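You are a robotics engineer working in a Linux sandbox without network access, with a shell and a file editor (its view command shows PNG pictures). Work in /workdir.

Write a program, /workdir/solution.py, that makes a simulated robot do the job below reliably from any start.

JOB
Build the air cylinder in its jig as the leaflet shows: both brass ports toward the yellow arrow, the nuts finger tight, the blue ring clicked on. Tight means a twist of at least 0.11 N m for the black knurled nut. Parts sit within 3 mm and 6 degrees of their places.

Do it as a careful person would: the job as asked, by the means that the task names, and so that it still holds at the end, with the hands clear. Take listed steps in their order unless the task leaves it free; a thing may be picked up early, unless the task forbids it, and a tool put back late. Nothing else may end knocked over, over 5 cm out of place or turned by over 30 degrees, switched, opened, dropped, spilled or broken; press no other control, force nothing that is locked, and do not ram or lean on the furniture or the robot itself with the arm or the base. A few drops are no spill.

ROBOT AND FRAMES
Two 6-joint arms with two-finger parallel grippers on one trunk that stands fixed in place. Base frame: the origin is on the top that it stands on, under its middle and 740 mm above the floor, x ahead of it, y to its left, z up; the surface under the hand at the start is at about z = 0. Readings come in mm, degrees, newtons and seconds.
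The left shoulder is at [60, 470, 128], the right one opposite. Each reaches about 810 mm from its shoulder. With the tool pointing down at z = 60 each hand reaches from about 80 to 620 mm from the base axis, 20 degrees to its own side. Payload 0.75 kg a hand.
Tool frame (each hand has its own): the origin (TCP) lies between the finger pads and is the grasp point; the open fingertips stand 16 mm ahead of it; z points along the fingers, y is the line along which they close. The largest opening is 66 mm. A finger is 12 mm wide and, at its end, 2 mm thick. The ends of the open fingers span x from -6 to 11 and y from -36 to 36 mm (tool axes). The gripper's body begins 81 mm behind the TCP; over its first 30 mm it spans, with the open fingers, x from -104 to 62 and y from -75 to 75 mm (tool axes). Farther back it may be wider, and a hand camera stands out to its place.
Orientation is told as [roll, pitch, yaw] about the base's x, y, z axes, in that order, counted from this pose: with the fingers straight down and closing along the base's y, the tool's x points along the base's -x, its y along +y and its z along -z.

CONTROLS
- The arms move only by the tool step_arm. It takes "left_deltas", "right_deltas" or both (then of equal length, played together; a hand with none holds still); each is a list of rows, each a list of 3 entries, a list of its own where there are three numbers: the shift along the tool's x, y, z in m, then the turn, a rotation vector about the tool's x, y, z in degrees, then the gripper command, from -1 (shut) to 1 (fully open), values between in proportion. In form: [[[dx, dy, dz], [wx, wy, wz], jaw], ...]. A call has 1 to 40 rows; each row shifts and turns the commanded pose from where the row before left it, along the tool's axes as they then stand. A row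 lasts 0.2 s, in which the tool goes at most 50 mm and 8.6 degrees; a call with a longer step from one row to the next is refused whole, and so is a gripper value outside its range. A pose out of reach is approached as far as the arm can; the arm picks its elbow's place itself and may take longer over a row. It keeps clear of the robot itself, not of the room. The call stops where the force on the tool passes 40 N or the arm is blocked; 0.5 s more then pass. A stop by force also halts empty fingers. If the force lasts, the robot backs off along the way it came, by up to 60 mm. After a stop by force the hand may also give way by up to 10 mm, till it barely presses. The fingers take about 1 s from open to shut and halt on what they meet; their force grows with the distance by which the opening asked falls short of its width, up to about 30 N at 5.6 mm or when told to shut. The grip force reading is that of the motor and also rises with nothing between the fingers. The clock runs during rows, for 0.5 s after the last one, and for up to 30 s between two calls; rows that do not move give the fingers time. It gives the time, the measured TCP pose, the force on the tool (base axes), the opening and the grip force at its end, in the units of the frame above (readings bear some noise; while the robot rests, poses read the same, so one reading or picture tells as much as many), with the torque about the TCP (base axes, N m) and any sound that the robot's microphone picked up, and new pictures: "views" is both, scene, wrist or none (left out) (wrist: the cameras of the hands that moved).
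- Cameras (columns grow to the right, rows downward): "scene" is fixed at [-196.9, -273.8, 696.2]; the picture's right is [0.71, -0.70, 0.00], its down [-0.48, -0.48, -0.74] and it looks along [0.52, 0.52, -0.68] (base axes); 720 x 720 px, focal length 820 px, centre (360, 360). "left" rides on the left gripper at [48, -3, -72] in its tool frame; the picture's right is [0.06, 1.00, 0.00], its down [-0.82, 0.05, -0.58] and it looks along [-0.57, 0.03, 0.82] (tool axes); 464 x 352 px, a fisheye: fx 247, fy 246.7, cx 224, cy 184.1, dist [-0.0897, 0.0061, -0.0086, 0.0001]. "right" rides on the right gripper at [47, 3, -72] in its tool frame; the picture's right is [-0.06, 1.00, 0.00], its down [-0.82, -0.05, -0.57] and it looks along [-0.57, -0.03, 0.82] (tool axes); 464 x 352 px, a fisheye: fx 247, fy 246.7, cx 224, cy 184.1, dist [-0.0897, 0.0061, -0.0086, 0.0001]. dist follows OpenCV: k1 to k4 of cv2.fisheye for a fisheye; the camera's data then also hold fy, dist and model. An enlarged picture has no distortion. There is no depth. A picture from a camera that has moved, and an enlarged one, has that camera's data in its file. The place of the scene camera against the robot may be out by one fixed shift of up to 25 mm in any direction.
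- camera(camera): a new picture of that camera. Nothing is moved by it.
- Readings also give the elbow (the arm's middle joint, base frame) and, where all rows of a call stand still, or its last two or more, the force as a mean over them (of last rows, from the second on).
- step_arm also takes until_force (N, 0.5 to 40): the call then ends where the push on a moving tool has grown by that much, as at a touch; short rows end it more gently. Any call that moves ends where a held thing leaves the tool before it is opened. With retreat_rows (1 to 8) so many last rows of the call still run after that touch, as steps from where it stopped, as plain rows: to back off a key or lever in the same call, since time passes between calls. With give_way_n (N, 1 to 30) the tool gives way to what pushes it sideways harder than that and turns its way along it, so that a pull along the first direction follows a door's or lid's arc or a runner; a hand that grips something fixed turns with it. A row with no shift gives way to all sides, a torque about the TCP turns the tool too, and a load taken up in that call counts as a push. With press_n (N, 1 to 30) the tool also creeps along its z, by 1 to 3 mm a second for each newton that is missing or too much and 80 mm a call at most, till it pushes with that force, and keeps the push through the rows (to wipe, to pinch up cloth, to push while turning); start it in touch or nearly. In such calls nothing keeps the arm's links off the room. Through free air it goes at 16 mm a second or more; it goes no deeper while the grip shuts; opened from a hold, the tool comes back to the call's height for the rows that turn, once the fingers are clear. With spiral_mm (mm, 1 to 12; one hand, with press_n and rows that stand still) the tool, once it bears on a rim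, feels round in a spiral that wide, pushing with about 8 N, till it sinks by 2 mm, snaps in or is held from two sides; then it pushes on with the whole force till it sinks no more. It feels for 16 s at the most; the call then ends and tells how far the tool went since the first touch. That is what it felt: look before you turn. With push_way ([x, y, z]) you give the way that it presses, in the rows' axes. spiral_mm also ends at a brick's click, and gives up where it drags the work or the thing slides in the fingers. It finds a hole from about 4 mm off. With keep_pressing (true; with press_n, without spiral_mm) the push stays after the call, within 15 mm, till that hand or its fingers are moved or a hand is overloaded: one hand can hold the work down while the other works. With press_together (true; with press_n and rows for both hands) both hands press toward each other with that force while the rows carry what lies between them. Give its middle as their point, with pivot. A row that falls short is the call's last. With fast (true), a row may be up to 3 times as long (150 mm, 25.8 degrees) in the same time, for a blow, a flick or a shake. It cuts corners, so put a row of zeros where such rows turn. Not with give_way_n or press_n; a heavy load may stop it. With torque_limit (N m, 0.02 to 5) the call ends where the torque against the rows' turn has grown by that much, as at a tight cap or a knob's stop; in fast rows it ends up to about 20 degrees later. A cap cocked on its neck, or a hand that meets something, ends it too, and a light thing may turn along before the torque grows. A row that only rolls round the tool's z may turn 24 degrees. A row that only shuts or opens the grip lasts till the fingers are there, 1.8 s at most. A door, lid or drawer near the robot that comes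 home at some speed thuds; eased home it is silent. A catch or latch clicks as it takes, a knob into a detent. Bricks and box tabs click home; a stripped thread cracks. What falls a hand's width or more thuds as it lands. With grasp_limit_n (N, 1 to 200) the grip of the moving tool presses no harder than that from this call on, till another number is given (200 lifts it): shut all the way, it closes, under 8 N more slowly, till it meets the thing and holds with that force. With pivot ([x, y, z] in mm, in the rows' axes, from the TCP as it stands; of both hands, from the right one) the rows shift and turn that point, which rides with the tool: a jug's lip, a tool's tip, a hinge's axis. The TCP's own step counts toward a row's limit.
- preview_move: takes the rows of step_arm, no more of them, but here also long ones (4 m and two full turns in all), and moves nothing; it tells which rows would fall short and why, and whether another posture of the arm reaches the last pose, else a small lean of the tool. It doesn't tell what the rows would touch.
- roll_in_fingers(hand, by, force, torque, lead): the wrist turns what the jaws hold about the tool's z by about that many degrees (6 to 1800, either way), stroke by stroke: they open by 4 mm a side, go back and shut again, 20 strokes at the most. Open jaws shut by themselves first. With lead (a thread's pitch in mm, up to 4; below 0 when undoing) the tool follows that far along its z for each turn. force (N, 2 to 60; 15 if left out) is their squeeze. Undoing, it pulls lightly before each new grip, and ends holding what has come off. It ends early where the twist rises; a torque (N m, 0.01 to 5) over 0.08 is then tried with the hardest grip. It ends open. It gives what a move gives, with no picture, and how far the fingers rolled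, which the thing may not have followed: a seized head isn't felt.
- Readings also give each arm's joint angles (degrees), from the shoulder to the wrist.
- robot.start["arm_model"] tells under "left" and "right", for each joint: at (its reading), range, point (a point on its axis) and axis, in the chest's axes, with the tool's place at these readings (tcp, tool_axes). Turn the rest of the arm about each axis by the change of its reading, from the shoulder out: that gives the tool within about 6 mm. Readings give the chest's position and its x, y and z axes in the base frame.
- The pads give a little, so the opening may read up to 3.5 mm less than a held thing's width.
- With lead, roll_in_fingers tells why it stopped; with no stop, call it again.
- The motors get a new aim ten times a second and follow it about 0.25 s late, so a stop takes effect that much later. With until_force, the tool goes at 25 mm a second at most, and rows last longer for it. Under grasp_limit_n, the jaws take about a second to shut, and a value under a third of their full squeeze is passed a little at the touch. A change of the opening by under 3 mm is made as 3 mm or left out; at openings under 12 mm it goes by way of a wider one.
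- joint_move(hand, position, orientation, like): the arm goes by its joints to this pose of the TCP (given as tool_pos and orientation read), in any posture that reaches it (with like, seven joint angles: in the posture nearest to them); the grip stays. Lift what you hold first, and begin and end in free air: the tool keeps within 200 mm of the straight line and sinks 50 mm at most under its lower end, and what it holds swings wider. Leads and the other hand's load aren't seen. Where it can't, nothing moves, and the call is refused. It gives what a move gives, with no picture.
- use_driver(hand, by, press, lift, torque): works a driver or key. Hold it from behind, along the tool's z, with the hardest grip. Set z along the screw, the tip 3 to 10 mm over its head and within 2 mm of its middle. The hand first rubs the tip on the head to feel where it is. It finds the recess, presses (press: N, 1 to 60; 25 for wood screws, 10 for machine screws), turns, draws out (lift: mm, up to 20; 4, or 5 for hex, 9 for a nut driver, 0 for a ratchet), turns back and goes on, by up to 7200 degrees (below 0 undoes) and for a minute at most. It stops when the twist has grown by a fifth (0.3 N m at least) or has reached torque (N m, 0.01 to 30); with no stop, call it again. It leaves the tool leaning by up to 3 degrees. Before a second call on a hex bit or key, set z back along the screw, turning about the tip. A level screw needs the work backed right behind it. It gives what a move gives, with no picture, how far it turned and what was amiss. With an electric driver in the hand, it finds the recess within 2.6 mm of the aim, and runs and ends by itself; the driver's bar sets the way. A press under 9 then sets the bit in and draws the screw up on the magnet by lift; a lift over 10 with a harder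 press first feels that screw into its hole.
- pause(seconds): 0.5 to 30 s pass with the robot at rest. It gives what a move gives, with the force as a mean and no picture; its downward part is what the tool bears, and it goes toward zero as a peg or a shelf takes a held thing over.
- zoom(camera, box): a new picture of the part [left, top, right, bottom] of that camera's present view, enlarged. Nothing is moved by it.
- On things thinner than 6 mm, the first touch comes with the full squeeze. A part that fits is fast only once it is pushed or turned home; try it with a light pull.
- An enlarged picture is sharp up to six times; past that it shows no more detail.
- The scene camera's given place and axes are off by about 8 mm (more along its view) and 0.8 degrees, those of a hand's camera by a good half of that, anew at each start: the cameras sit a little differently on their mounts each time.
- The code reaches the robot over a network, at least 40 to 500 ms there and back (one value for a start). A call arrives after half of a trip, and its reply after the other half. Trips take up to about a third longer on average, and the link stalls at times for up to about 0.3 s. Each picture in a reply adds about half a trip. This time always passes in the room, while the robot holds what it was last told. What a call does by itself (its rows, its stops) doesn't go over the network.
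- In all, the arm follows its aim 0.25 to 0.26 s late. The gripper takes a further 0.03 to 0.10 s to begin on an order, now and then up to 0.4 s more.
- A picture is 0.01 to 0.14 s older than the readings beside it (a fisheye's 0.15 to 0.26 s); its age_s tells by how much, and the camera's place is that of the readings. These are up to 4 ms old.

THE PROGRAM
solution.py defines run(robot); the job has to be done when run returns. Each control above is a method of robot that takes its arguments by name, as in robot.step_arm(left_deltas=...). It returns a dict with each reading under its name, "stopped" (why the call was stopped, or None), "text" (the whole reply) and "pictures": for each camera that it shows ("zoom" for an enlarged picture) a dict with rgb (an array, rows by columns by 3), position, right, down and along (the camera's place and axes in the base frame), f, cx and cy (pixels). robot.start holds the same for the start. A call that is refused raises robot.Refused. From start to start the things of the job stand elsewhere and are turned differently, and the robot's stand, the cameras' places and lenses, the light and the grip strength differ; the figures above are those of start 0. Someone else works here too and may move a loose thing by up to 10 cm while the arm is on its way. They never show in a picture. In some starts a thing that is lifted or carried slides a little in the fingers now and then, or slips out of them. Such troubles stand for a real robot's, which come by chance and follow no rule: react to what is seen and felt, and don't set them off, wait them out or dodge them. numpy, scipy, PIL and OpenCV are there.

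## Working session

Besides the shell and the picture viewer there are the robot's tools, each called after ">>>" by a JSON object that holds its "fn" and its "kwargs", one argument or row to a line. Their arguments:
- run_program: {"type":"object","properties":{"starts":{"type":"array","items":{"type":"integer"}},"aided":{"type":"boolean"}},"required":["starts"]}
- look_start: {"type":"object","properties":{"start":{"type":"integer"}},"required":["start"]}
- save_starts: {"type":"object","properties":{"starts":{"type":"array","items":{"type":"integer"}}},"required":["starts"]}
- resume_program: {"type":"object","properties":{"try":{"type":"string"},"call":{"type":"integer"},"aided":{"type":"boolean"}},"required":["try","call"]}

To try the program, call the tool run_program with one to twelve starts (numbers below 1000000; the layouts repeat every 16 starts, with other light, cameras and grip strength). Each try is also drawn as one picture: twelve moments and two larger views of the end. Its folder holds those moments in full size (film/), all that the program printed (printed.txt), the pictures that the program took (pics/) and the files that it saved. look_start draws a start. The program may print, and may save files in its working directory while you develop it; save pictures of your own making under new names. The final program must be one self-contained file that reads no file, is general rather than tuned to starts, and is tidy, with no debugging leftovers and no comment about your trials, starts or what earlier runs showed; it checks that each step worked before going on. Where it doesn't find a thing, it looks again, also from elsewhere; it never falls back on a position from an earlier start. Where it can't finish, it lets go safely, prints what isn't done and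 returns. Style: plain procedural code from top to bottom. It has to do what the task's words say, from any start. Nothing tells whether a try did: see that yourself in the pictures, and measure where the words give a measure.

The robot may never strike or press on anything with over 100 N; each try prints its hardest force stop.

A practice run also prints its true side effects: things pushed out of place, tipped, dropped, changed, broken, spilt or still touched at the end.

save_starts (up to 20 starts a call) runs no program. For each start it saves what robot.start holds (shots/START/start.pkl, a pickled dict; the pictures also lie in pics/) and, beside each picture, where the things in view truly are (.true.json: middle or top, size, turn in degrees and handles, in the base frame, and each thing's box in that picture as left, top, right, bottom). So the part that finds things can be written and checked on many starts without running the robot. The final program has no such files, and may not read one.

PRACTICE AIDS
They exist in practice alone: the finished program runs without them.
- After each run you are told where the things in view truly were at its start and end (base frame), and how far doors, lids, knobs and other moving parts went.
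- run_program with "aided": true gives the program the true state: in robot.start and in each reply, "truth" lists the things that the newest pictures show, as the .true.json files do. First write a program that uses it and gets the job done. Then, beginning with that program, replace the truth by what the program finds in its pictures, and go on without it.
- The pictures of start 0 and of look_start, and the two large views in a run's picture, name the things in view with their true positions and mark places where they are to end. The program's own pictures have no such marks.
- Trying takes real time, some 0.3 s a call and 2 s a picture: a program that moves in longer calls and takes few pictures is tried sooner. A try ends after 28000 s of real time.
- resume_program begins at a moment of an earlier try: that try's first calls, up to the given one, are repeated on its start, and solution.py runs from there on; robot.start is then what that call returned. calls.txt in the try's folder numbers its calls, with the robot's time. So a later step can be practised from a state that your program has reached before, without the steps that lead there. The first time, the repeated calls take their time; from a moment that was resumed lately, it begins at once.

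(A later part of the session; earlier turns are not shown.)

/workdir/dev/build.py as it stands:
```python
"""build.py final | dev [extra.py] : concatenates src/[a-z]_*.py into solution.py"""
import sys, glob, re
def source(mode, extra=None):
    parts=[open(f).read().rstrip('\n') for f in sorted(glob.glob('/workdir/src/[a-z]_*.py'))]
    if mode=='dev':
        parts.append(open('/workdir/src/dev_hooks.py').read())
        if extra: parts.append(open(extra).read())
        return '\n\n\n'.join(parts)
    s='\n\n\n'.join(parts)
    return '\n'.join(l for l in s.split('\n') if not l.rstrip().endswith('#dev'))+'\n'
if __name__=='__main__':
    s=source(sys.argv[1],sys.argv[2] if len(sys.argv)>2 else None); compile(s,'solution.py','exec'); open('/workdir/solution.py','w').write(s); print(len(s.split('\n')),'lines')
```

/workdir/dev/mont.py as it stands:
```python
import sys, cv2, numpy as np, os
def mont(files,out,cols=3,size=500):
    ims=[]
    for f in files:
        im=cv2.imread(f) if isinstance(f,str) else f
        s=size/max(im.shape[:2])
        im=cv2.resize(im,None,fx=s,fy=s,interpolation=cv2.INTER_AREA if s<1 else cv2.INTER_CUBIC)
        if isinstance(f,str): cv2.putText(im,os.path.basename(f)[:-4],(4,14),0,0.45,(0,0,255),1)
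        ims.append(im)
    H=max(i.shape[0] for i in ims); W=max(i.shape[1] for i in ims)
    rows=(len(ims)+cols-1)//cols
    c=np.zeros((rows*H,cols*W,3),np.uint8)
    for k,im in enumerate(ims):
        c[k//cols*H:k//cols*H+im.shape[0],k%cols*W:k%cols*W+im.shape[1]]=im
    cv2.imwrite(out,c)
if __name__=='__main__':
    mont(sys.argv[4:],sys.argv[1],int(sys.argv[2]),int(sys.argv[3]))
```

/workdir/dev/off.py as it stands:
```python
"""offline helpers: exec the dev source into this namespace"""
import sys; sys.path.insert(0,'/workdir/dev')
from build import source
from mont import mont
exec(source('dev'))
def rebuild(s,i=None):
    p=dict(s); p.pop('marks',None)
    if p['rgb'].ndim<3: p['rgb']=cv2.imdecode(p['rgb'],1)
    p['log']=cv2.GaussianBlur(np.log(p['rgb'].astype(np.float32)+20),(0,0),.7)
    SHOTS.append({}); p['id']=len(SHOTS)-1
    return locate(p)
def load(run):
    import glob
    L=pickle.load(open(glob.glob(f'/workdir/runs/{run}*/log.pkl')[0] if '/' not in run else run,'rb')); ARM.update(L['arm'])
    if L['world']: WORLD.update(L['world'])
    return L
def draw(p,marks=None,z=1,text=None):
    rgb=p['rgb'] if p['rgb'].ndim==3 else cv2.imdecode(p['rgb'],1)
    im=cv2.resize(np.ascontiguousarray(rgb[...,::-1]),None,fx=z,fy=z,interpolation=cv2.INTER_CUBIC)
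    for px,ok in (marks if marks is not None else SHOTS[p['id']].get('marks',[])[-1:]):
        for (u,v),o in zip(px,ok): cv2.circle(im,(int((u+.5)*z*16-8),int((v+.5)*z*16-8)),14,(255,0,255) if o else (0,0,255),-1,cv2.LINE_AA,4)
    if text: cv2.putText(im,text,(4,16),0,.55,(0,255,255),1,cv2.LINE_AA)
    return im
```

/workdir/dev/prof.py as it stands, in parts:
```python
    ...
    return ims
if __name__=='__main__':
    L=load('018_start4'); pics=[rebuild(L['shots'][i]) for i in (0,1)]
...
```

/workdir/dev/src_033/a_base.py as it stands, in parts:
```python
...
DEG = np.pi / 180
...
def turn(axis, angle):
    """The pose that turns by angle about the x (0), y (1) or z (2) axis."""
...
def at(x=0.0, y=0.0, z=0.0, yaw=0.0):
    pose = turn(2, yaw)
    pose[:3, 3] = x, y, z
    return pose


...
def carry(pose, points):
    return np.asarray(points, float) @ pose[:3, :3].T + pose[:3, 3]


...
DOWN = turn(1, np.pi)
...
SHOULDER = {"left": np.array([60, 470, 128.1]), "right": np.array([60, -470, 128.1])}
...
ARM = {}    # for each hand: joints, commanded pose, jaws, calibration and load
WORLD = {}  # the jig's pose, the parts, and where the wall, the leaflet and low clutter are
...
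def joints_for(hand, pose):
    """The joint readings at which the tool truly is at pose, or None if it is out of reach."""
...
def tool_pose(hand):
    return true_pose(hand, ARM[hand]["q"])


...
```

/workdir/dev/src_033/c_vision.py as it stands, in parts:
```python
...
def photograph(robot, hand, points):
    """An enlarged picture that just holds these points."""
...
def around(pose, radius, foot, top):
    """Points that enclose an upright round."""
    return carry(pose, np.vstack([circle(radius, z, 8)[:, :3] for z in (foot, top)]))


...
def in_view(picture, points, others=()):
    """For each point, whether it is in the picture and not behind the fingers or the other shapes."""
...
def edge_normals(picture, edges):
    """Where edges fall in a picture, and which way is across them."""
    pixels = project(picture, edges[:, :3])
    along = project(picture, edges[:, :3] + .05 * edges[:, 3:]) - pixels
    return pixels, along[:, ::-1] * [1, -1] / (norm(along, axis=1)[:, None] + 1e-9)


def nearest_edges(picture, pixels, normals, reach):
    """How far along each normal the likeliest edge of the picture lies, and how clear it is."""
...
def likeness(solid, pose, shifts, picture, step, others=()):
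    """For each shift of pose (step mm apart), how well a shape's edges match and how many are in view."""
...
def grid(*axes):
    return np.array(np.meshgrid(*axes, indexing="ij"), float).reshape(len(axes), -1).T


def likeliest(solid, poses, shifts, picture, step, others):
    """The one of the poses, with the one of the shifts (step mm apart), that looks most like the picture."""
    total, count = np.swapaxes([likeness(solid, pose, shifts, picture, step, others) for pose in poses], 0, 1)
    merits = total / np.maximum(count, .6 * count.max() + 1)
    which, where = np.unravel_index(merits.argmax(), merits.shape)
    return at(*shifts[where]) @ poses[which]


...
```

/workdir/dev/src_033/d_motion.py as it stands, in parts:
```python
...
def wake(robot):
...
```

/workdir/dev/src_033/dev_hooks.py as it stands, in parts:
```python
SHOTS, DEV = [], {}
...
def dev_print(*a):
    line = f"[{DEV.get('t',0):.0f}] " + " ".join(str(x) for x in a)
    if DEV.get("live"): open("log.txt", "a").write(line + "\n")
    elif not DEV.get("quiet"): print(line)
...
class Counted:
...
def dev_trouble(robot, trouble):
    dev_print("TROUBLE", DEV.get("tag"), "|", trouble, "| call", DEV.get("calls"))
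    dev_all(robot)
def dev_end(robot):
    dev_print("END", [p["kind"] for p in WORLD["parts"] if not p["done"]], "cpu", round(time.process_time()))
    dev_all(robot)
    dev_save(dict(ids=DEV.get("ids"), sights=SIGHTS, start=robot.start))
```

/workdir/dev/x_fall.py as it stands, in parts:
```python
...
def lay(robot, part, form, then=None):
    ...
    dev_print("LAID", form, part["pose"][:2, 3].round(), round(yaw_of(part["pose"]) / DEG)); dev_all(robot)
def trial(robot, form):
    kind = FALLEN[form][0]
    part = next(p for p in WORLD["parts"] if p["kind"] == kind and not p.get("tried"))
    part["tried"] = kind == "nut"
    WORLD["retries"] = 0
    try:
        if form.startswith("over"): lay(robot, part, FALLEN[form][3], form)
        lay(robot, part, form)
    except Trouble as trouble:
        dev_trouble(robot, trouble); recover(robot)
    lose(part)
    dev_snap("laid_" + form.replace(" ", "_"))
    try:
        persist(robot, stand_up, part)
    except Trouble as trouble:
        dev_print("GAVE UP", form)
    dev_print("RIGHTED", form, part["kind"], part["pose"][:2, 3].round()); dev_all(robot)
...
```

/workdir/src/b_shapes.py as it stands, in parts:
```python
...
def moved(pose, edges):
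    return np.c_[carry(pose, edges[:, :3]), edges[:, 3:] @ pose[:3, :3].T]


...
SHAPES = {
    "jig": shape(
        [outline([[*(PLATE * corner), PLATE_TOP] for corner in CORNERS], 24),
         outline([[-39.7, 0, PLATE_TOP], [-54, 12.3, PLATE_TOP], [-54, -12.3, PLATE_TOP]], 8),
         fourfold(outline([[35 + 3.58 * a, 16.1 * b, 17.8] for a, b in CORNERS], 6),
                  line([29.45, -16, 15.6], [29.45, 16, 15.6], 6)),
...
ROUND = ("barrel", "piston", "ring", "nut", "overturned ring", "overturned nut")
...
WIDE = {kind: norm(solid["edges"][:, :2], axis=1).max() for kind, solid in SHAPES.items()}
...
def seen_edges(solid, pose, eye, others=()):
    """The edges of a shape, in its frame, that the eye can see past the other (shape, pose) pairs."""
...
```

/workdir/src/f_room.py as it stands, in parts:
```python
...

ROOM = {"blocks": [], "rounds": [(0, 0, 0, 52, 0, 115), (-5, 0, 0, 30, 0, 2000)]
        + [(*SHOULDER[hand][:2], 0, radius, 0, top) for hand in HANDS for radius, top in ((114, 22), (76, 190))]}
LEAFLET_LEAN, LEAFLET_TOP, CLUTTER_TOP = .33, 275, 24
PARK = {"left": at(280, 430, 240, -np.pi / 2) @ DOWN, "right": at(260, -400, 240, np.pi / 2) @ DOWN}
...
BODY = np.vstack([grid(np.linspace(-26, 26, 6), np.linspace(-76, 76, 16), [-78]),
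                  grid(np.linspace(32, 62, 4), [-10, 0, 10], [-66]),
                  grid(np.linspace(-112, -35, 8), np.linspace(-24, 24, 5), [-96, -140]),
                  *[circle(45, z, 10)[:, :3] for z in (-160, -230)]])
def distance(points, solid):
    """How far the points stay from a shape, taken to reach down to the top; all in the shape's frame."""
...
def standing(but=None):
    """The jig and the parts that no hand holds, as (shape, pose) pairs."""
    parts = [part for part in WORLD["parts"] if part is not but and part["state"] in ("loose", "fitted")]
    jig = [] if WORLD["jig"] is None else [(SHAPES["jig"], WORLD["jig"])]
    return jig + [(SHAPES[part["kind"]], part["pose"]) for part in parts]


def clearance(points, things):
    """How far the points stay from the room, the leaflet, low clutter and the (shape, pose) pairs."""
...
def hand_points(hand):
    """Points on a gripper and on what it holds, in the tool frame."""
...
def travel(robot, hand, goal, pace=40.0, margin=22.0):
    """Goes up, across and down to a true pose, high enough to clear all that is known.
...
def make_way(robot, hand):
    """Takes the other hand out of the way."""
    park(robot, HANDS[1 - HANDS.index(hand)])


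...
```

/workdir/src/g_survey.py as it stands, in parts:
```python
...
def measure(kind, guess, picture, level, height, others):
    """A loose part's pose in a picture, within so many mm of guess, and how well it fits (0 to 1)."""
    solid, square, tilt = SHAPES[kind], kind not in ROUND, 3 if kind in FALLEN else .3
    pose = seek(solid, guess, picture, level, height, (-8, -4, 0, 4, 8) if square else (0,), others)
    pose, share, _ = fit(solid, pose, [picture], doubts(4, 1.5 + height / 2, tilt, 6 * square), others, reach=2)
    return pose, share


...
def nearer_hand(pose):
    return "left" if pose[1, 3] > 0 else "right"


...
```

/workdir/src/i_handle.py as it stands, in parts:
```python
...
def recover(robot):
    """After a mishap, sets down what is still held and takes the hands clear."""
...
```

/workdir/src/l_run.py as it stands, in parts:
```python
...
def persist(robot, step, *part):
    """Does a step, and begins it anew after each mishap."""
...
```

>>> {"fn": "run_program", "kwargs": {
  "starts": [20,21,18,23],
  "aided": true
}}

```text
start 20: the program ran to its end; ended at 391 s after 153 calls; force stops 0; side effects: tie nut is still touched; picture: runs/034_start20/film.png
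truly, at the start (base frame, mm): tie-rod end cap middle [239.0, 139.0, 60.0], turned -2.0 degrees; cylinder barrel middle [101.0, 36.0, 32.0], turned 33.0 degrees; piston middle [92.0, 228.0, 62.0], turned -56.0 degrees; front cap middle [314.0, -144.0, 16.0], turned 33.0 degrees; black knurled nut middle [338.0, 288.0, 8.0], turned -171.0 degrees; black knurled nut middle [374.0, 287.0, 8.0], turned -6.0 degrees; black knurled nut middle [356.0, 231.0, 8.0], turned -52.0 degrees; black knurled nut middle [321.0, 328.0, 8.0], turned 63.0 degrees; blue wiper ring middle [148.0, -84.0, 5.0], turned -143.0 degrees; leaflet middle [537.0, -525.0, 133.0], turned -90.0 degrees; bushed flex ring middle [318.0, -395.0, 7.0], turned -65.0 degrees; studded hub middle [207.0, -383.0, 25.0], turned -76.0 degrees; brass knurled nut middle [268.0, -285.0, 14.0], turned 90.0 degrees; brass knurled nut middle [228.0, -285.0, 14.0], turned 90.0 degrees; nut block middle [228.0, -285.0, 5.0], turned -90.0 degrees; brass knurled nut middle [188.0, -285.0, 14.0], turned 90.0 degrees
truly, at the end (base frame, mm): tie-rod end cap middle [239.0, 139.0, 60.0], turned -2.0 degrees; cylinder barrel middle [347.0, 149.0, 32.0], turned -119.0 degrees; piston middle [92.0, 228.0, 62.0], turned -56.0 degrees; front cap middle [314.0, -144.0, 16.0], turned 33.0 degrees; black knurled nut middle [338.0, 288.0, 8.0], turned -171.0 degrees; black knurled nut middle [374.0, 287.0, 8.0], turned -6.0 degrees; black knurled nut middle [356.0, 231.0, 8.0], turned -52.0 degrees; black knurled nut middle [225.0, 394.0, 29.0], turned -59.0 degrees; blue wiper ring middle [148.0, -84.0, 5.0], turned -143.0 degrees; nut block middle [203.0, 280.0, 5.0], turned -90.0 degrees; studded hub middle [207.0, -383.0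, 25.0], turned -76.0 degrees; bushed flex ring middle [318.0, -395.0, 7.0], turned -65.0 degrees; brass knurled nut middle [268.0, -285.0, 14.0], turned 90.0 degrees; brass knurled nut middle [228.0, -285.0, 14.0], turned 90.0 degrees; brass knurled nut middle [188.0, -285.0, 14.0], turned 90.0 degrees; nut block middle [228.0, -285.0, 5.0], turned -90.0 degrees
/workdir/runs/034_start20
CRASH

start 21: the program ran to its end; ended at 577 s after 225 calls; force stops 0; side effects: none; picture: runs/034_start21/film.png
truly, at the start (base frame, mm): tie-rod end cap middle [305.0, 418.0, 60.0], turned -106.0 degrees; cylinder barrel middle [426.0, 3.0, 32.0], turned 33.0 degrees; piston middle [245.0, -70.0, 62.0], turned 10.0 degrees; front cap middle [347.0, -117.0, 16.0], turned -36.0 degrees; black knurled nut middle [319.0, 112.0, 8.0], turned 29.0 degrees; black knurled nut middle [445.0, 216.0, 8.0], turned 88.0 degrees; black knurled nut middle [133.0, 258.0, 8.0], turned -80.0 degrees; black knurled nut middle [362.0, 64.0, 8.0], turned 95.0 degrees; blue wiper ring middle [391.0, -199.0, 5.0], turned -93.0 degrees; leaflet middle [594.0, -19.0, 133.0], turned -96.0 degrees; brass knurled nut middle [318.0, -285.0, 14.0], turned 90.0 degrees; nut block middle [253.0, 280.0, 5.0], turned -90.0 degrees; brass knurled nut middle [278.0, -285.0, 14.0], turned 90.0 degrees; nut block middle [278.0, -285.0, 5.0], turned -90.0 degrees; brass knurled nut middle [238.0, -285.0, 14.0], turned 90.0 degrees; studded hub middle [257.0, -383.0, 25.0], turned -76.0 degrees
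truly, at the end (base frame, mm): tie-rod end cap middle [305.0, 418.0, 60.0], turned -106.0 degrees; cylinder barrel middle [426.0, 3.0, 32.0], turned 33.0 degrees; piston middle [232.0, -91.0, 62.0], turned -80.0 degrees; front cap middle [347.0, -117.0, 16.0], turned -36.0 degrees; black knurled nut middle [319.0, 112.0, 8.0], turned 29.0 degrees; black knurled nut middle [445.0, 216.0, 8.0], turned 88.0 degrees; black knurled nut middle [133.0, 258.0, 8.0], turned -80.0 degrees; black knurled nut middle [362.0, 64.0, 8.0], turned 95.0 degrees; blue wiper ring middle [101.0, 117.0, 5.0], turned -144.0 degrees; nut block middle [253.0, 280.0, 5.0], turned -90.0 degrees; brass knurled nut middle [278.0, -285.0, 14.0], turned 90.0 degrees; nut block middle [278.0, -285.0, 5.0], turned -90.0 degrees
/workdir/runs/034_start21

start 18: the program ran to its end; ended at 428 s after 163 calls; force stops 0; side effects: none; picture: runs/034_start18/film.png
truly, at the start (base frame, mm): tie-rod end cap middle [394.0, 220.0, 60.0], turned -134.0 degrees; cylinder barrel middle [173.0, 113.0, 32.0], turned -168.0 degrees; piston middle [392.0, 404.0, 62.0], turned -84.0 degrees; front cap middle [354.0, 53.0, 16.0], turned 61.0 degrees; black knurled nut middle [315.0, 479.0, 8.0], turned 116.0 degrees; black knurled nut middle [240.0, -26.0, 8.0], turned -25.0 degrees; black knurled nut middle [452.0, 390.0, 8.0], turned -122.0 degrees; black knurled nut middle [436.0, 85.0, 8.0], turned 119.0 degrees; blue wiper ring middle [360.0, -72.0, 5.0], turned 165.0 degrees; leaflet middle [587.0, -475.0, 133.0], turned -90.0 degrees; bushed flex ring middle [368.0, -345.0, 7.0], turned -65.0 degrees; studded hub middle [257.0, -333.0, 25.0], turned -76.0 degrees;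 drilled hub middle [239.0, -612.0, 14.0], turned -110.0 degrees; brass knurled nut middle [318.0, -235.0, 14.0], turned 90.0 degrees; brass knurled nut middle [278.0, -235.0, 14.0], turned 90.0 degrees; nut block middle [278.0, -235.0, 5.0], turned -90.0 degrees
truly, at the end (base frame, mm): tie-rod end cap middle [397.0, 214.0, 60.0], turned -135.0 degrees; cylinder barrel middle [173.0, 113.0, 32.0], turned -168.0 degrees; piston middle [392.0, 404.0, 62.0], turned -84.0 degrees; front cap middle [354.0, 53.0, 16.0], turned 61.0 degrees; black knurled nut middle [315.0, 479.0, 8.0], turned 116.0 degrees; black knurled nut middle [193.0, -116.0, 8.0], turned -66.0 degrees; black knurled nut middle [452.0, 390.0, 8.0], turned -122.0 degrees; black knurled nut middle [436.0, 85.0, 8.0], turned 119.0 degrees; blue wiper ring middle [360.0, -72.0, 5.0], turned 165.0 degrees; nut block middle [253.0, 330.0, 5.0], turned -90.0 degrees; studded hub middle [257.0, -333.0, 25.0], turned -76.0 degrees; leaflet middle [620.0, 168.0, 133.0], turned -88.0 degrees; bushed flex ring middle [368.0, -345.0, 7.0], turned -65.0 degrees; brass knurled nut middle [238.0, -235.0, 14.0], turned 90.0 degrees; brass knurled nut middle [278.0, -235.0, 14.0], turned 90.0 degrees; brass knurled nut middle [318.0, -235.0, 14.0], turned 90.0 degrees
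/workdir/runs/034_start18

start 23: the program ran to its end; ended at 396 s after 163 calls; force stops 0; side effects: none; picture: runs/034_start23/film.png
truly, at the start (base frame, mm): tie-rod end cap middle [375.0, -86.0, 60.0], turned 74.0 degrees; cylinder barrel middle [396.0, 26.0, 32.0], turned 87.0 degrees; piston middle [256.0, 422.0, 62.0], turned 103.0 degrees; front cap middle [269.0, -126.0, 16.0], turned -148.0 degrees; black knurled nut middle [108.0, 30.0, 8.0], turned -127.0 degrees; black knurled nut middle [92.0, 192.0, 8.0], turned -178.0 degrees; black knurled nut middle [237.0, 104.0, 8.0], turned -35.0 degrees; black knurled nut middle [347.0, 288.0, 8.0], turned 36.0 degrees; blue wiper ring middle [491.0, 64.0, 5.0], turned -58.0 degrees; leaflet middle [632.0, -20.0, 133.0], turned -89.0 degrees; nut block middle [253.0, 280.0, 5.0], turned -90.0 degrees; brass knurled nut middle [318.0, -285.0, 14.0], turned 90.0 degrees; brass knurled nut middle [278.0, -285.0, 14.0], turned 90.0 degrees; nut block middle [278.0, -285.0, 5.0], turned -90.0 degrees; brass knurled nut middle [238.0, -285.0, 14.0], turned 90.0 degrees; studded hub middle [257.0, -383.0, 25.0], turned -76.0 degrees
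truly, at the end (base frame, mm): tie-rod end cap middle [375.0, -86.0, 60.0], turned 74.0 degrees; cylinder barrel middle [396.0, 26.0, 32.0], turned 87.0 degrees; piston middle [256.0, 422.0, 62.0], turned 103.0 degrees; front cap middle [178.0, -96.0, 16.0], turned 44.0 degrees; black knurled nut middle [108.0, 30.0, 8.0], turned -127.0 degrees; black knurled nut middle [92.0, 192.0, 8.0], turned -178.0 degrees; black knurled nut middle [237.0, 104.0, 8.0], turned -35.0 degrees; black knurled nut middle [347.0, 288.0, 8.0], turned 36.0 degrees; blue wiper ring middle [491.0, 64.0, 5.0], turned -58.0 degrees; brass knurled nut middle [238.0, -285.0, 14.0], turned 90.0 degrees; brass knurled nut middle [278.0, -285.0, 14.0], turned 90.0 degrees; nut block middle [278.0, -285.0, 5.0], turned -90.0 degrees; brass knurled nut middle [318.0, -285.0, 14.0], turned 90.0 degrees; studded hub middle [257.0, -383.0, 25.0], turned -76.0 degrees; nut block middle [253.0, 280.0, 5.0], turned -90.0 degrees; bushed flex ring middle [368.0, -395.0, 7.0], turned -65.0 degrees
/workdir/runs/034_start23
```

```bash
cd /workdir; for s in 20 21 18 23; do echo "== $s"; sed -n '/SNAP survey/,$p' runs/034_start$s/log.txt | grep -v "travel\|settle\|hunt\|TRUTH\|SNAP" | sed 's/np.float64//g' | cut -c1-330; done
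```

```text
== 20
[214]    sight barrel 59 0.65 [-0.5 -2.1 -0.8] [ 0.2 -0.1 -0. ]
[228]    sight barrel 60 0.92 [-0.2  0.4 -0. ] [-0.   0.1  0. ]
[233] picked barrel gap 45.2 in hand [0.5 0.  0.2] grip 29.6
[245]    in hand lying barrel 61 0.91 0.91 [ 0.46 -0.03 -0.2 ] [-0.  -0.1 -0. ] gap 45.2
[256] LAID lying barrel [350. -30.] -30
[275] found [] lost ['barrel']
[275]    strange [(350, -20, 532)]
[291]    identify [350.45864662 -20.17669173] [68, 69] [('barrel', 0.19), ('barrel', 0.14), ('lying barrel', 0.79), ('lying barrel', 0.79)] (array([348.3, -27.7,  -0.3]), -30, (0.3))
[291] plan lying barrel right lean 40 yaw 90
[304]    sight lying barrel 70 0.81 [1.3 1.6 2.6] [-0.2 -0.2 -0.2]
[311]    sight lying barrel 71 0.85 [0.  0.2 0.3] [-0.1 -0.1  0.1]
[319] picked lying barrel gap 45.0 in hand [0.1 0.  0.1] grip 29.3
[331]    in hand barrel 72 0.91 0.91 [-0.37  0.09  0.27] [-0.1 -0.3 -0. ] gap 45.0
[343] RIGHTED lying barrel barrel [351. 150.]
[358]    sight nut 73 0.93 [0.1 0.7 0.3] [-0.1 -0.   0. ]
[364]    sight nut 74 0.88 [-0.2 -0.2 -0.4] [-0.  0. -0.]
[369] picked nut gap 14.6 in hand [0.2 0.  0.4] grip 29.5
[382]    in hand lying nut 75 0.85 0.96 [-0.36  0.01 -0.83] [-0.   0.5 -0. ] gap 14.6
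[384]    call left {} F [1.2, 0.0, 1.9] gap 14.6 [219.5 383.1  40.8] left hand out of reach, approached as far as the arm can: row 2 (row 2: the arm would meet the robot's body; short by 4.0 mm and 0.0 degrees) | left joints allow a turn about the tool's z of: [20.0, 0.0]
[384] TROUBLE set down lying nut | the left hand fell short of its aim | call 148
[390]    call left {} F [-1.3, 3.3, -0.3] gap 14.6 [221.5 386.2  37.8] left hand out of reach, approached as far as the arm can: row 4 (row 4: the arm would meet the robot's body; short by 7.0 mm and 1.0 degrees) | left joints allow a turn about the tool's z of: [20.0, 0.0]
[390] CRASH Traceback (most recent call last):
  File "solution.py", line 2171, in trial
    lay(robot, part, form)
    ~~~^^^^^^^^^^^^^^^^^^^
  File "solution.py", line 2162, in lay
    set_down(robot, hand, part, goal)
    ~~~~~~~~^^^^^^^^^^^^^^^^^^^^^^^^^
  File "solution.py", line 1560, in set_down
    glide(robot, hand, raised(spot @ inv(part["in hand"]), -5), 4)
    ~~~~~^^^^^^^^^^^^^^^^^^^^^^^^^^^^^^^^^^^^^^^^^^^^^^^^^^^^^^^^^
  File "solution.py", line 720, in glide
    follow(robot, hand, way_to(hand, goal, pace))
    ~~~~~~^^^^^^^^^^^^^^^^^^^^^^^^^^^^^^^^^^^^^^^
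  File "solution.py", line 715, in follow
    command(robot, hand, poses + [order(hand, last, extra) for extra in ending])
    ~~~~~~~^^^^^^^^^^^^^^^^^^^^^^^^^^^^^^^^^^^^^^^^^^^^^^^^^^^^^^^^^^^^^^^^^^^^^
  File "solution.py", line 680, in command
    raise Trouble(f"the {hand} hand fell short of its aim")
<run_path>.Trouble: the left hand fell short of its aim

During handling of the above exception, another exception occurred:

Traceback (most recent call last):
  File "solution.py", line 2193, in run
    for form in PLANS[key]: trial(robot, form)
                            ~~~~~^^^^^^^^^^^^^
  File "solution.py", line 2173, in trial
    dev_trouble(robot, trouble); recover(robot)
                                 ~~~~~~~^^^^^^^
  File "solution.py", line 1587, in recover
    put_aside(robot, hand, part)
    ~~~~~~~~~^^^^^^^^^^^^^^^^^^^
  File "solution.py", line 1574, in put_aside
    return set_down(robot, hand, part, spot)
  File "solution.py", line 1558, in set_down
    follow(robot, hand, up + up[-1:] + joints[1:] + joints[-1:] + down)
    ~~~~~~^^^^^^^^^^^^^^^^^^^^^^^^^^^^^^^^^^^^^^^^^^^^^^^^^^^^^^^^^^^^^
  File "solution.py", line 715, in follow
    command(robot, hand, poses + [order(hand, last, extra) for extra in ending])
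    ~~~~~~~^^^^^^^^^^^^^^^^^^^^^^^^^^^^^^^^^^^^^^^^^^^^^^^^^^^^^^^^^^^^^^^^^^^^^
  File "solution.py", line 680, in command
    raise Trouble(f"the {hand} hand fell short of its aim")
<run_path>.Trouble: the left hand fell short of its aim

[390] END ['end cap', 'barrel', 'piston', 'front cap', 'lying nut', 'nut', 'nut', 'nut', 'ring'] cpu 87
== 21
[169]    sight piston 41 0.8 [1.4 0.4 4. ] [ 0.  0. -0.]
[176]    sight piston 42 0.94 [-0.5 -0.4 -3.5] [0. 0. 0.]
[187] picked piston gap 15.2 in hand [ 0.5  0.  -0.4] grip 32.9
[201]    in hand lying piston 43 0.89 0.89 [0.23 0.09 0.34] [-0.1  0.4  0. ] gap 15.2
[211] LAID lying piston [ 168. -152.] -120
[228] found [] lost ['piston']
[228]    strange [(153, -180, 135)]
[240]    identify [ 153.4 -180.2] [50, 51] [('piston', 0.35), ('piston', 0.15), ('lying piston', 0.75), ('lying piston', 0.75)] (array([ 168.4, -151.7,   -1.6]), -120, (0.5))
[240] plan lying piston right lean 40 yaw 135
[254]    sight lying piston 52 0.82 [ 0.4  0.6 -1.2] [ 0.1 -0.   0.2]
[260]    sight lying piston 53 0.88 [-0.   0.2  0.7] [ 0.2 -0.1 -0.1]
[280] picked lying piston gap 15.2 in hand [0.5 0.  0.2] grip 33.4
[291]    in hand piston 54 0.84 0.84 [-0.01  0.03  0.14] [-0.2 -0.4  0. ] gap 15.2
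[302] RIGHTED lying piston piston [232. -88.]
[310]    sight ring 55 0.94 [-0.1  1.3  0.9] [ 0.  0. -0.]
[313]    sight ring 56 0.99 [ 0.1 -0.1 -0.2] [ 0.1 -0.   0. ]
[319] picked ring gap 24.8 in hand [-0.2  0.  -0.1] grip 33.3
[334]    in hand lying ring 57 0.97 0.99 [ 0.22 -0.   -0.3 ] [ 0.  -0.5 -0. ] gap 24.8
[344] LAID lying ring [109. -91.] -150
[366]    sight lying ring 58 0.97 [-1.   1.3 -2.5] [ 0.3 -0.4  0. ]
[372]    sight lying ring 59 0.97 [-0.2 -0.2 -0.2] [ 0.3 -0.6  0.2]
[376] picked lying ring gap 24.9 in hand [ 0.   0.  -0.3] grip 32.7
[391]    in hand overturned ring 60 1.0 1.0 [-0.03 -0.14 -0.41] [ 0.2 -0.4  0. ] gap 24.9
[400] LAID overturned ring [ 140. -149.] 31
[412] found [('ring', 137, -148, True)] lost []
[412]    strange []
[426]    identify [ 137.77520266 -148.65300841] [67, 68] [('ring', 0.69), ('ring', 0.69), ('lying ring', 0.33), ('lying ring', 0.31), ('overturned ring', 0.88), ('overturned ring', 0.88)] (array([ 138.2, -149.4,   -2.6]), 0, (0.1))
[426] plan overturned ring right lean 40 yaw 135
[437]    sight overturned ring 69 0.72 [ 0.8  0.2 -4.6] [-1.1 -0.7 -0. ]
[445]    sight overturned ring 70 0.96 [-0.   0.9  2.6] [ 0.1 -1.4  0. ]
[453] picked overturned ring gap 24.8 in hand [-1.2  0.   0.2] grip 33.1
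[468]    in hand lying ring 71 0.99 0.99 [ 0.26 -0.07 -0.36] [-0.   0.6  0. ] gap 24.8
[478] relay lying ring right lean 0 [ 110. -120.]
[492]    sight lying ring 72 0.92 [ 3.9  4.3 -1.7] [-0.  -0.1  0.4]
[498]    sight lying ring 73 0.93 [0.1 0.3 0. ] [0. 0. 0.]
[504] picked lying ring gap 24.8 in hand [-0.4 -0.   1. ] grip 32.5
[513]    in hand lying ring 74 0.98 0.95 [ 0.16 -0.08 -0.78] [ 0. -0. -0.] gap 24.8
[523] plan lying ring right lean 40 yaw 135
[540]    sight lying ring 75 0.9 [ 0.1  3.9 -1. ] [-0.6  0.6 -0.5]
[546]    sight lying ring 76 0.95 [ 0.   0.1 -0.5] [-0.3  0.3  0.2]
[550] picked lying ring gap 24.8 in hand [-0.1  0.   0.1] grip 33.0
[567]    in hand ring 77 0.97 0.97 [-0.7  -0.04  0.15] [-0.1 -0.  -0. ] gap 24.8
[577] RIGHTED overturned ring ring [103. 121.]
[577] END ['end cap', 'barrel', 'piston', 'front cap', 'nut', 'nut', 'nut', 'nut', 'ring'] cpu 100
== 18
[166]    sight nut 41 0.9 [ 1.3 -0.2 -0.5] [-0.  -0.1  0. ]
[171]    sight nut 42 0.95 [-0.7 -0.3  0.2] [ 0.  -0.2  0. ]
[178] picked nut gap 14.4 in hand [0.6 0.  0.1] grip 26.8
[193]    in hand lying nut 43 0.94 0.94 [-0.73  0.12  0.58] [-0.2 -1.4 -0. ] gap 14.4
[202] LAID lying nut [232. -93.] -30
[219]    sight lying nut 44 0.91 [-2.1 -0.2 -1.7] [-0.3 -0.5  0.9]
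[224]    sight lying nut 45 0.95 [0.1 0.2 0.1] [-0.4 -0.6 -1.5]
[231] picked lying nut gap 14.8 in hand [0.1 0.  0. ] grip 26.7
[241]    in hand overturned nut 46 0.95 0.9 [-0.45 -0.05  0.85] [-0.1 -1.1  0. ] gap 14.8
[250] LAID overturned nut [ 200. -119.] -120
[260] found [('nut', 200, -120, True)] lost []
[260]    strange []
[274]    identify [ 200.17434309 -120.23579094] [53, 54] [('nut', 0.75), ('nut', 0.77), ('lying nut', 0.58), ('lying nut', 0.55), ('overturned nut', 0.71), ('overturned nut', 0.72)] (array([ 199.6, -120.8,   -2. ]), 0, (0.1))
[274] RIGHTED overturned nut nut [ 200. -121.]
[292]    sight end cap 55 0.85 [-0.1  0.7  0.2] [ 0.3 -0.2  0.1]
[300]    sight end cap 56 0.73 [-0.3 -0.4 -0.1] [ 0.2 -0.1  0.1]
[307] picked end cap gap 49.2 in hand [ 0.2  0.  -0.3] grip 26.9
[320]    in hand lying end cap 57 0.71 0.72 [-1.08  0.21  0.28] [-0.4 -0.3  0. ] gap 49.2
[329] LAID lying end cap [411. 272.] -120
[343] found [] lost ['end cap']
[343]    strange [(397, 248, 263)]
[363]    identify [397.84790875 248.37262357] [64, 65] [('end cap', 0.18), ('end cap', 0.23), ('lying end cap', 0.73), ('lying end cap', 0.73)] (array([411.2, 273.6,   1.2]), -120, (0.5))
[363] plan lying end cap left lean 40 yaw 45
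[392]    sight lying end cap 66 0.67 [-0.6 -0.9  2. ] [ 0.7  0.7 -0. ]
[398]    sight lying end cap 67 0.75 [ 0.8 -0.7 -0.5] [-0.1 -0.3  0. ]
[405] picked lying end cap gap 49.2 in hand [-0.2  0.  -0.8] grip 27.1
[417]    in hand end cap 68 0.8 0.8 [-0.49  0.06  0.35] [ 0.  -0.7 -0. ] gap 49.2
[428] RIGHTED lying end cap end cap [407. 208.]
[428] END ['end cap', 'barrel', 'piston', 'front cap', 'nut', 'nut', 'nut', 'nut', 'ring'] cpu 109
== 23
[154]    sight front cap 40 0.69 [-1.5  0.9 -1.5] [0.3 0.3 0.2]
[160]    sight front cap 41 0.8 [-0.   1.3 -0.2] [ 0.4  0.1 -1.4]
[164] picked front cap gap 57.8 in hand [ 0.5 -0.   0.2] grip 25.0
[177]    in hand lying front cap 42 0.79 0.85 [-0.88  0.12 -0.13] [-0.4 -0.8 -0.3] gap 57.8
[186] LAID lying front cap [ 197. -151.] -30
[197]    sight lying front cap 43 0.76 [-2.8 -2.1  1.4] [-0.2 -0.   0.2]
[203]    sight lying front cap 44 0.78 [-0.3  0.   0. ] [-0.2  0.2  0.1]
[206] picked lying front cap gap 57.6 in hand [0.1 0.  0.6] grip 25.1
[218]    in hand overturned front cap 45 0.72 0.72 [0.1  0.2  0.32] [-0.3  0.   0.4] gap 57.6
[227] LAID overturned front cap [ 140. -151.] 0
[238]    port front cap [  0   0 108   0]
[238] found [('front cap', 138, -152, True)] lost []
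[238]    strange []
[254]    identify [ 138.57280851 -152.8580932 ] [52, 53] [('front cap', 0.72), ('front cap', 0.71), ('lying front cap', 0.19), ('lying front cap', 0.26), ('overturned front cap', 0.72), ('overturned front cap', 0.72)] (array([ 138.7, -151.9,   -1.8]), 0, (0.4))
[254]    port overturned front cap [  0   0 100   0]
[254] plan overturned front cap right lean 40 yaw 135
[275]    sight overturned front cap 54 0.82 [-1.7 -0.2 -1. ] [-0.1 -0.2  0.1]
[283]    sight overturned front cap 55 0.75 [-0.   0.3  0.4] [ 0.1 -0.2  0. ]
[286] picked overturned front cap gap 57.6 in hand [-0.1  0.   0.6] grip 24.9
[298]    in hand lying front cap 56 0.78 0.78 [ 0.33 -0.08  0.05] [ 0.3 -0.   0.2] gap 57.6
[308] relay lying front cap right lean 0 [ 170. -120.]
[321]    sight lying front cap 57 0.86 [ 1.5  0.5 -0.3] [-0.3 -0.3 -0.3]
[326]    sight lying front cap 58 0.85 [-0.6  0.4  0.1] [-0.3 -0.2  0. ]
[335] picked lying front cap gap 57.6 in hand [-0.1  0.  -0.6] grip 24.4
[342]    in hand lying front cap 59 0.3 0.8 [-3.42 -0.02  1.47] [0.1 2.8 0.2] gap 57.6
[351] plan lying front cap right lean 40 yaw 135
[366]    sight lying front cap 60 0.75 [ 2.   2.  -2.7] [0.8 0.3 0.4]
[372]    sight lying front cap 61 0.67 [-0.1  0.2  0.4] [0.9 0.5 0.1]
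[376] picked lying front cap gap 57.8 in hand [-0.8  0.  -0.4] grip 24.8
[386]    in hand front cap 62 0.78 0.85 [ 1.03  0.06 -1.62] [-0.4 -0.6  0.3] gap 57.8
[396] RIGHTED overturned front cap front cap [171. -92.]
[396] END ['end cap', 'barrel', 'piston', 'front cap', 'nut', 'nut', 'nut', 'nut', 'ring'] cpu 83
```

```bash
cd /workdir && cat dev/shots.py && python3 - <<'EOF'
exec(open('/workdir/dev/off.py').read())
ims=[]
for run,ids in (('034_start18',(53,54,41,42)),('034_start23',(52,53))):
    L=load(run)
    for i in ids:
        im=cv2.imdecode(L['shots'][i]['rgb'],1)[...,::-1]
        ims.append((255*(im/255.)**.6).astype(np.uint8))
cv2.imwrite('dev/out.png',np.vstack([np.hstack(ims[:3]),np.hstack(ims[3:])]))
EOF
```

```text
"""shots.py run id... [-n] : montage of logged shots with the marks of each fit kept (last of each pair)"""
import sys
exec(open('/workdir/dev/off.py').read())
ims=[]; nomarks='-n' in sys.argv
for a in sys.argv[1:]:
    if a=='-n': continue
    if '_' in a: L=load(a+'/' if False else f'/workdir/runs/{a}/log.pkl'); continue
    i=int(a); s=L['shots'][i]; m=s.get('marks',[])
    ims.append(draw(s,[] if nomarks else [m[0],m[-1]] if m else [],text=f"{i} {s.get('tag')}"))
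cols=min(4,len(ims)) if len(ims)>6 else min(len(ims),3) if len(ims)!=4 else 2
while len(ims)%cols: ims.append(np.zeros_like(ims[0]))
cv2.imwrite('/workdir/dev/out.png',np.vstack([np.hstack(ims[k:k+cols]) for k in range(0,len(ims),cols)]))
```

View /workdir/dev/out.png

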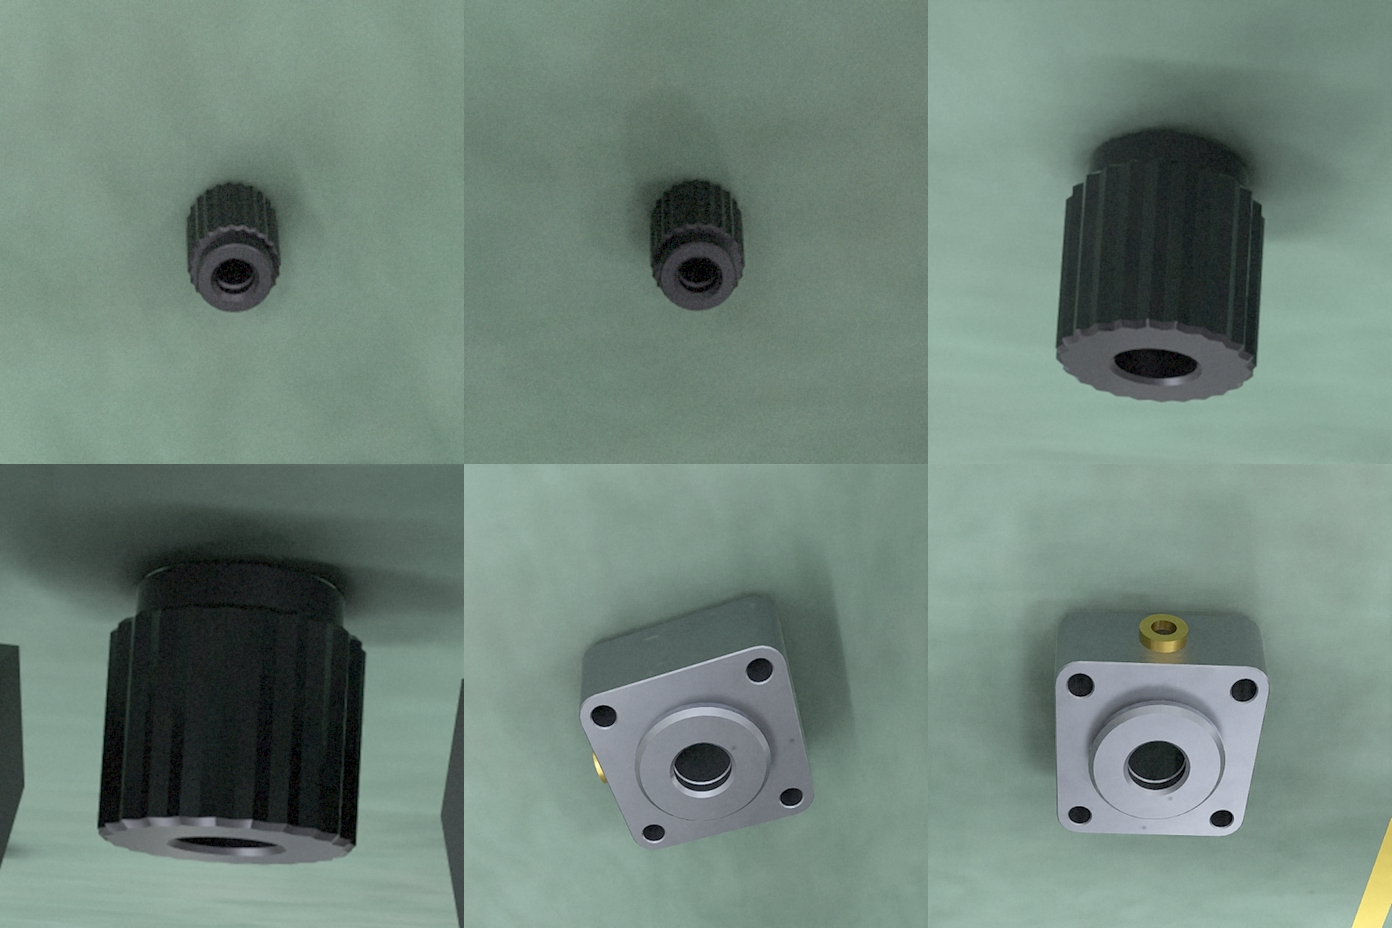

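```bash
cd /workdir && export OMP_NUM_THREADS=1 && cat > dev/t_form.py <<'EOF'
exec(open('/workdir/dev/off.py').read())
DEV['quiet']=True
def scores(kind,spot,pictures):
    out=[]
    for form in [f for f in SHAPES if f.endswith(kind) and not f.startswith('lying')]:
        row=[]
        for picture in pictures:
            across=np.arange(-8,8,1.)
            poses=[at(*spot,0,yaw*DEG) for yaw in range(0,1 if form in ROUND else 90,4)]
            guess=likeliest(SHAPES[form],poses,grid(across,across,[0]),picture,2.5,[])
            pose,share=measure(form,guess,picture,4,2,[])
            t,c=likeness(SHAPES[form],pose,np.zeros((1,3)),picture,.5)
            e=seen_edges(SHAPES[form],pose,picture['eye'])
            px,n=edge_normals(picture,moved(pose,e)); miss,clear=nearest_edges(picture,px,n,2)
            row.append((round(float(share),2),round(float(t[0]/c[0]),2),round(float((clear*(abs(miss)<1.3)).mean()),2),len(e)))
        out.append((form,row))
    return out
if __name__=='__main__':
  for run,kind,spot,ids in (('034_start18','nut',(200,-120),(53,54)),('034_start18','nut',(200,-120),(47,48,49,50,51,52)),('034_start21','ring',(138,-149),(67,68)),('034_start23','front cap',(138,-152),(52,53))):
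    L=load(run); ps=[rebuild(L['shots'][i]) for i in ids]
    ps=[p for p in ps if in_view(p,np.array([[*spot,8.]]))[0]]
    for r in scores(kind,spot,ps): print(r)
EOF
python3 dev/t_form.py; python3 - <<'EOF'
exec(open('/workdir/dev/off.py').read())
L=load('034_start20'); T=tool_pose('left'); print(T.round(2), (ARM['left']['q']/DEG).round(), carry(T,[0,0,-200]).round())
print([ (round(distance(carry(T,BODY),dict(blocks=[],rounds=[r])),1),r) for r in ROOM['rounds']])
EOF
tail -3 runs/034_start20/calls.txt | cut -c1-300
```

```text
('nut', [(0.78, 0.54, 0.71, 78), (0.69, 0.47, 0.62, 78)])
('overturned nut', [(0.75, 0.62, 0.73, 91), (0.8, 0.57, 0.72, 91)])
('nut', [(0.86, 0.69, 0.96, 72), (0.94, 0.7, 0.92, 72), (0.92, 0.7, 0.91, 72), (0.77, 0.68, 0.78, 69), (0.83, 0.7, 0.84, 69), (0.96, 0.71, 1.0, 69)])
('overturned nut', [(0.84, 0.64, 0.89, 96), (0.9, 0.64, 0.84, 96), (0.83, 0.65, 0.92, 96), (0.73, 0.66, 0.94, 95), (0.63, 0.61, 0.87, 95), (0.92, 0.63, 0.94, 95)])
('ring', [(0.67, 0.44, 0.6, 104), (0.7, 0.47, 0.65, 105)])
('overturned ring', [(0.91, 0.64, 0.9, 88), (0.94, 0.62, 0.91, 88)])
('front cap', [(0.7, 0.56, 0.71, 219), (0.72, 0.62, 0.72, 204)])
('overturned front cap', [(0.79, 0.59, 0.74, 284), (0.75, 0.67, 0.77, 263)])
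[[  0.67   0.51   0.55 221.55]
 [  0.38  -0.86   0.34 386.18]
 [  0.64  -0.02  -0.77  37.75]
 [  0.     0.     0.     1.  ]] [-70. -14. 158.  48.  59.  41.] [112. 319. 191.]
[(np.float64(232.0), (0, 0, 0, 52, 0, 115)), (np.float64(255.7), (-5, 0, 0, 30, 0, 2000)), (np.float64(24.8), (np.float64(60.0), np.float64(470.0), 0, 114, 0, 22)), (np.float64(7.3), (np.float64(60.0), np.float64(470.0), 0, 76, 0, 190)), (np.float64(624.0), (np.float64(60.0), np.float64(-470.0), 0, 114, 0, 22)), (np.float64(662.0), (np.float64(60.0), np.float64(-470.0), 0, 76, 0, 190))]
151 388.1 s step_arm
152 390.3 s step_arm
153 390.7 s camera
```

```bash
cd /workdir && ls runs/034_start20/film | tail -2 && python3 -c "
from PIL import Image
im=Image.open('runs/034_start20/film.png'); print(im.size); w,h=im.size
im.crop((0,int(h*.55),w,h)).save('dev/out.png')"
```

```text
10_382s.png
11_391s.png
(1280, 1000)
```

View /workdir/dev/out.png

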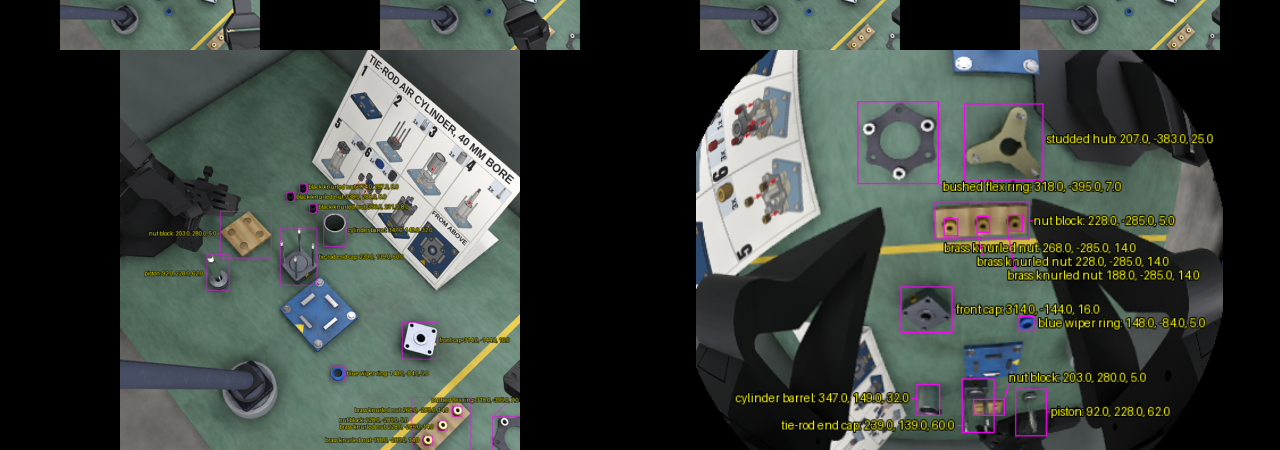

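```bash
cd /workdir && export OMP_NUM_THREADS=1 && python3 - <<'EOF'
def sub(path, old, new):
    s = open(path).read()
    assert s.count(old) == 1, (path, old, s.count(old))
    open(path, "w").write(s.replace(old, new))
sub("src/f_room.py", '''ROOM = {"blocks": [], "rounds": [(0, 0, 0, 52, 0, 115), (-5, 0, 0, 30, 0, 2000)]
        + [(*SHOULDER[hand][:2], 0, radius, 0, top) for hand in HANDS for radius, top in ((114, 22), (76, 190))]}''',
'''ROOM = {"blocks": [], "rounds": [(0, 0, 0, 52, 0, 115), (-5, 0, 0, 30, 0, 2000)]
        + [(*SHOULDER[hand][:2], 0, radius, 0, top)
           for hand in HANDS for radius, top in ((114, 22), (94, 150), (76, 190))]}''')
EOF
python3 dev/t_plan.py
python3 - <<'EOF'
s=open('/workdir/dev/x_fall.py').read()
s=s[:s.index('def trial')]+'''
def views(robot, part, label):
    spot = part["pose"]; hand = nearer_hand(spot); make_way(robot, hand)
    radius = 2 * (.7 * WIDE["lying " + label.replace("overturned ", "")] + 6)
    for dist, lean in ((215, 22), (130, 22), (130, -10)):
        ids = []
        for roll in (0, 110, -110, 55, -55):
            target = spot[:3, 3]; outward = np.arctan2(*(target - SHOULDER[hand])[1::-1])
            pose = at(*target, outward) @ turn(2, roll * DEG) @ turn(1, -lean * DEG) @ DOWN @ at(15, 0, -dist)
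            if len(ids) < 2 and joints_for(hand, pose) is not None and clearance(carry(pose, hand_points(hand)), standing()) > 25:
                travel(robot, hand, pose)
                ids.append(photograph(robot, hand, around(spot, radius, 0, radius / 2))["id"])
        DEV.setdefault("views", []).append((label, spot[:2, 3], dist, lean, ids))
def run(robot):
    import os, traceback
    robot = Counted(robot)
    wake(robot)
    WORLD["parts"] = P = [dict(kind=k, state="lost", pose=None, done=False) for k in ("end cap", "barrel", "piston", "front cap", "nut", "nut", "nut", "nut", "ring")]
    try:
        persist(robot, survey)
        key = int(os.getcwd().rsplit("start", 1)[1]) % 2
        for part in (P[4], P[5], P[8] if key else P[3]):
            kind = part["kind"]
            try:
                views(robot, part, kind)
                if part is P[5]: continue
                lay(robot, part, "lying " + kind, "overturned " + kind); lay(robot, part, "overturned " + kind)
                views(robot, part, part["kind"])
            except Trouble as trouble:
                dev_trouble(robot, trouble); recover(robot)
    except Exception:
        dev_print("CRASH", traceback.format_exc()); print("CRASH")
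    dev_end(robot)
'''
open('/workdir/dev/x_views.py','w').write(s)
EOF
python3 dev/build.py dev dev/x_views.py
```

```text
0 5s e:l0 b:l0 p:l10 f:r20 n:l0 n:r0 n:l0 n:l0 r:l0
1 5s e:l0 b:l0 p:r10 f:r0 n:l0 n:l0 n:l0 n:l0>[380   0]r0 r:r0
2 4s e:l0 b:l0 p:l0 f:l0 n:l0 n:l0 n:l0 n:l0 r:l20
3 4s e:r10 b:l0 p:l0 f:l0 n:r0 n:l0(r5) n:l0 n:l0 r:l0
4 4s e:l0 b:l0 p:l0 f:r0 n:l0 n:l0 n:l0 n:l0 r:l0
5 4s e:l0 b:l10 p:l10 f:r20 n:l0 n:l0 n:l0 n:l0 r:r10
6 5s e:l0 b:r10 p:l0 f:l10 n:l0 n:l20>[260 -90]r0 n:l0 n:l0 r:l0
7 7s e:r0 b:l0 p:l0 f:r20 n:r0 n:l0 n:l20>[380  30]l0 n:l0 r:l10
8 4s e:l0 b:l0 p:l0 f:l30 n:l0 n:l0 n:l0 n:l0 r:r10
9 6s e:l0 b:r10 p:l0 f:l10 n:l0 n:l0 n:l0 n:l0 r:l20(r2)
10 5s e:l0 b:l0 p:l0 f:r0 n:l0 n:l0 n:l0 n:l0 r:r20
11 4s e:r0 b:r10 p:l0 f:l10 n:l0 n:r0 n:l0 n:l0 r:l0
12 5s e:l0 b:l10 p:l0 f:l0 n:l0 n:r0 n:l0 n:l0 r:r10
13 4s e:r0 b:r10 p:l0 f:r30>[410  30]l0 n:l0 n:r0 n:l0 n:l0 r:l0
14 4s e:l0 b:l0 p:l0 f:r0 n:l0 n:l0 n:l0 n:l0 r:l0
15 6s e:l0 b:r10 p:l0 f:r20 n:l0 n:l0 n:l0 n:l20>[380  30]l0 r:l0
2198 lines
```

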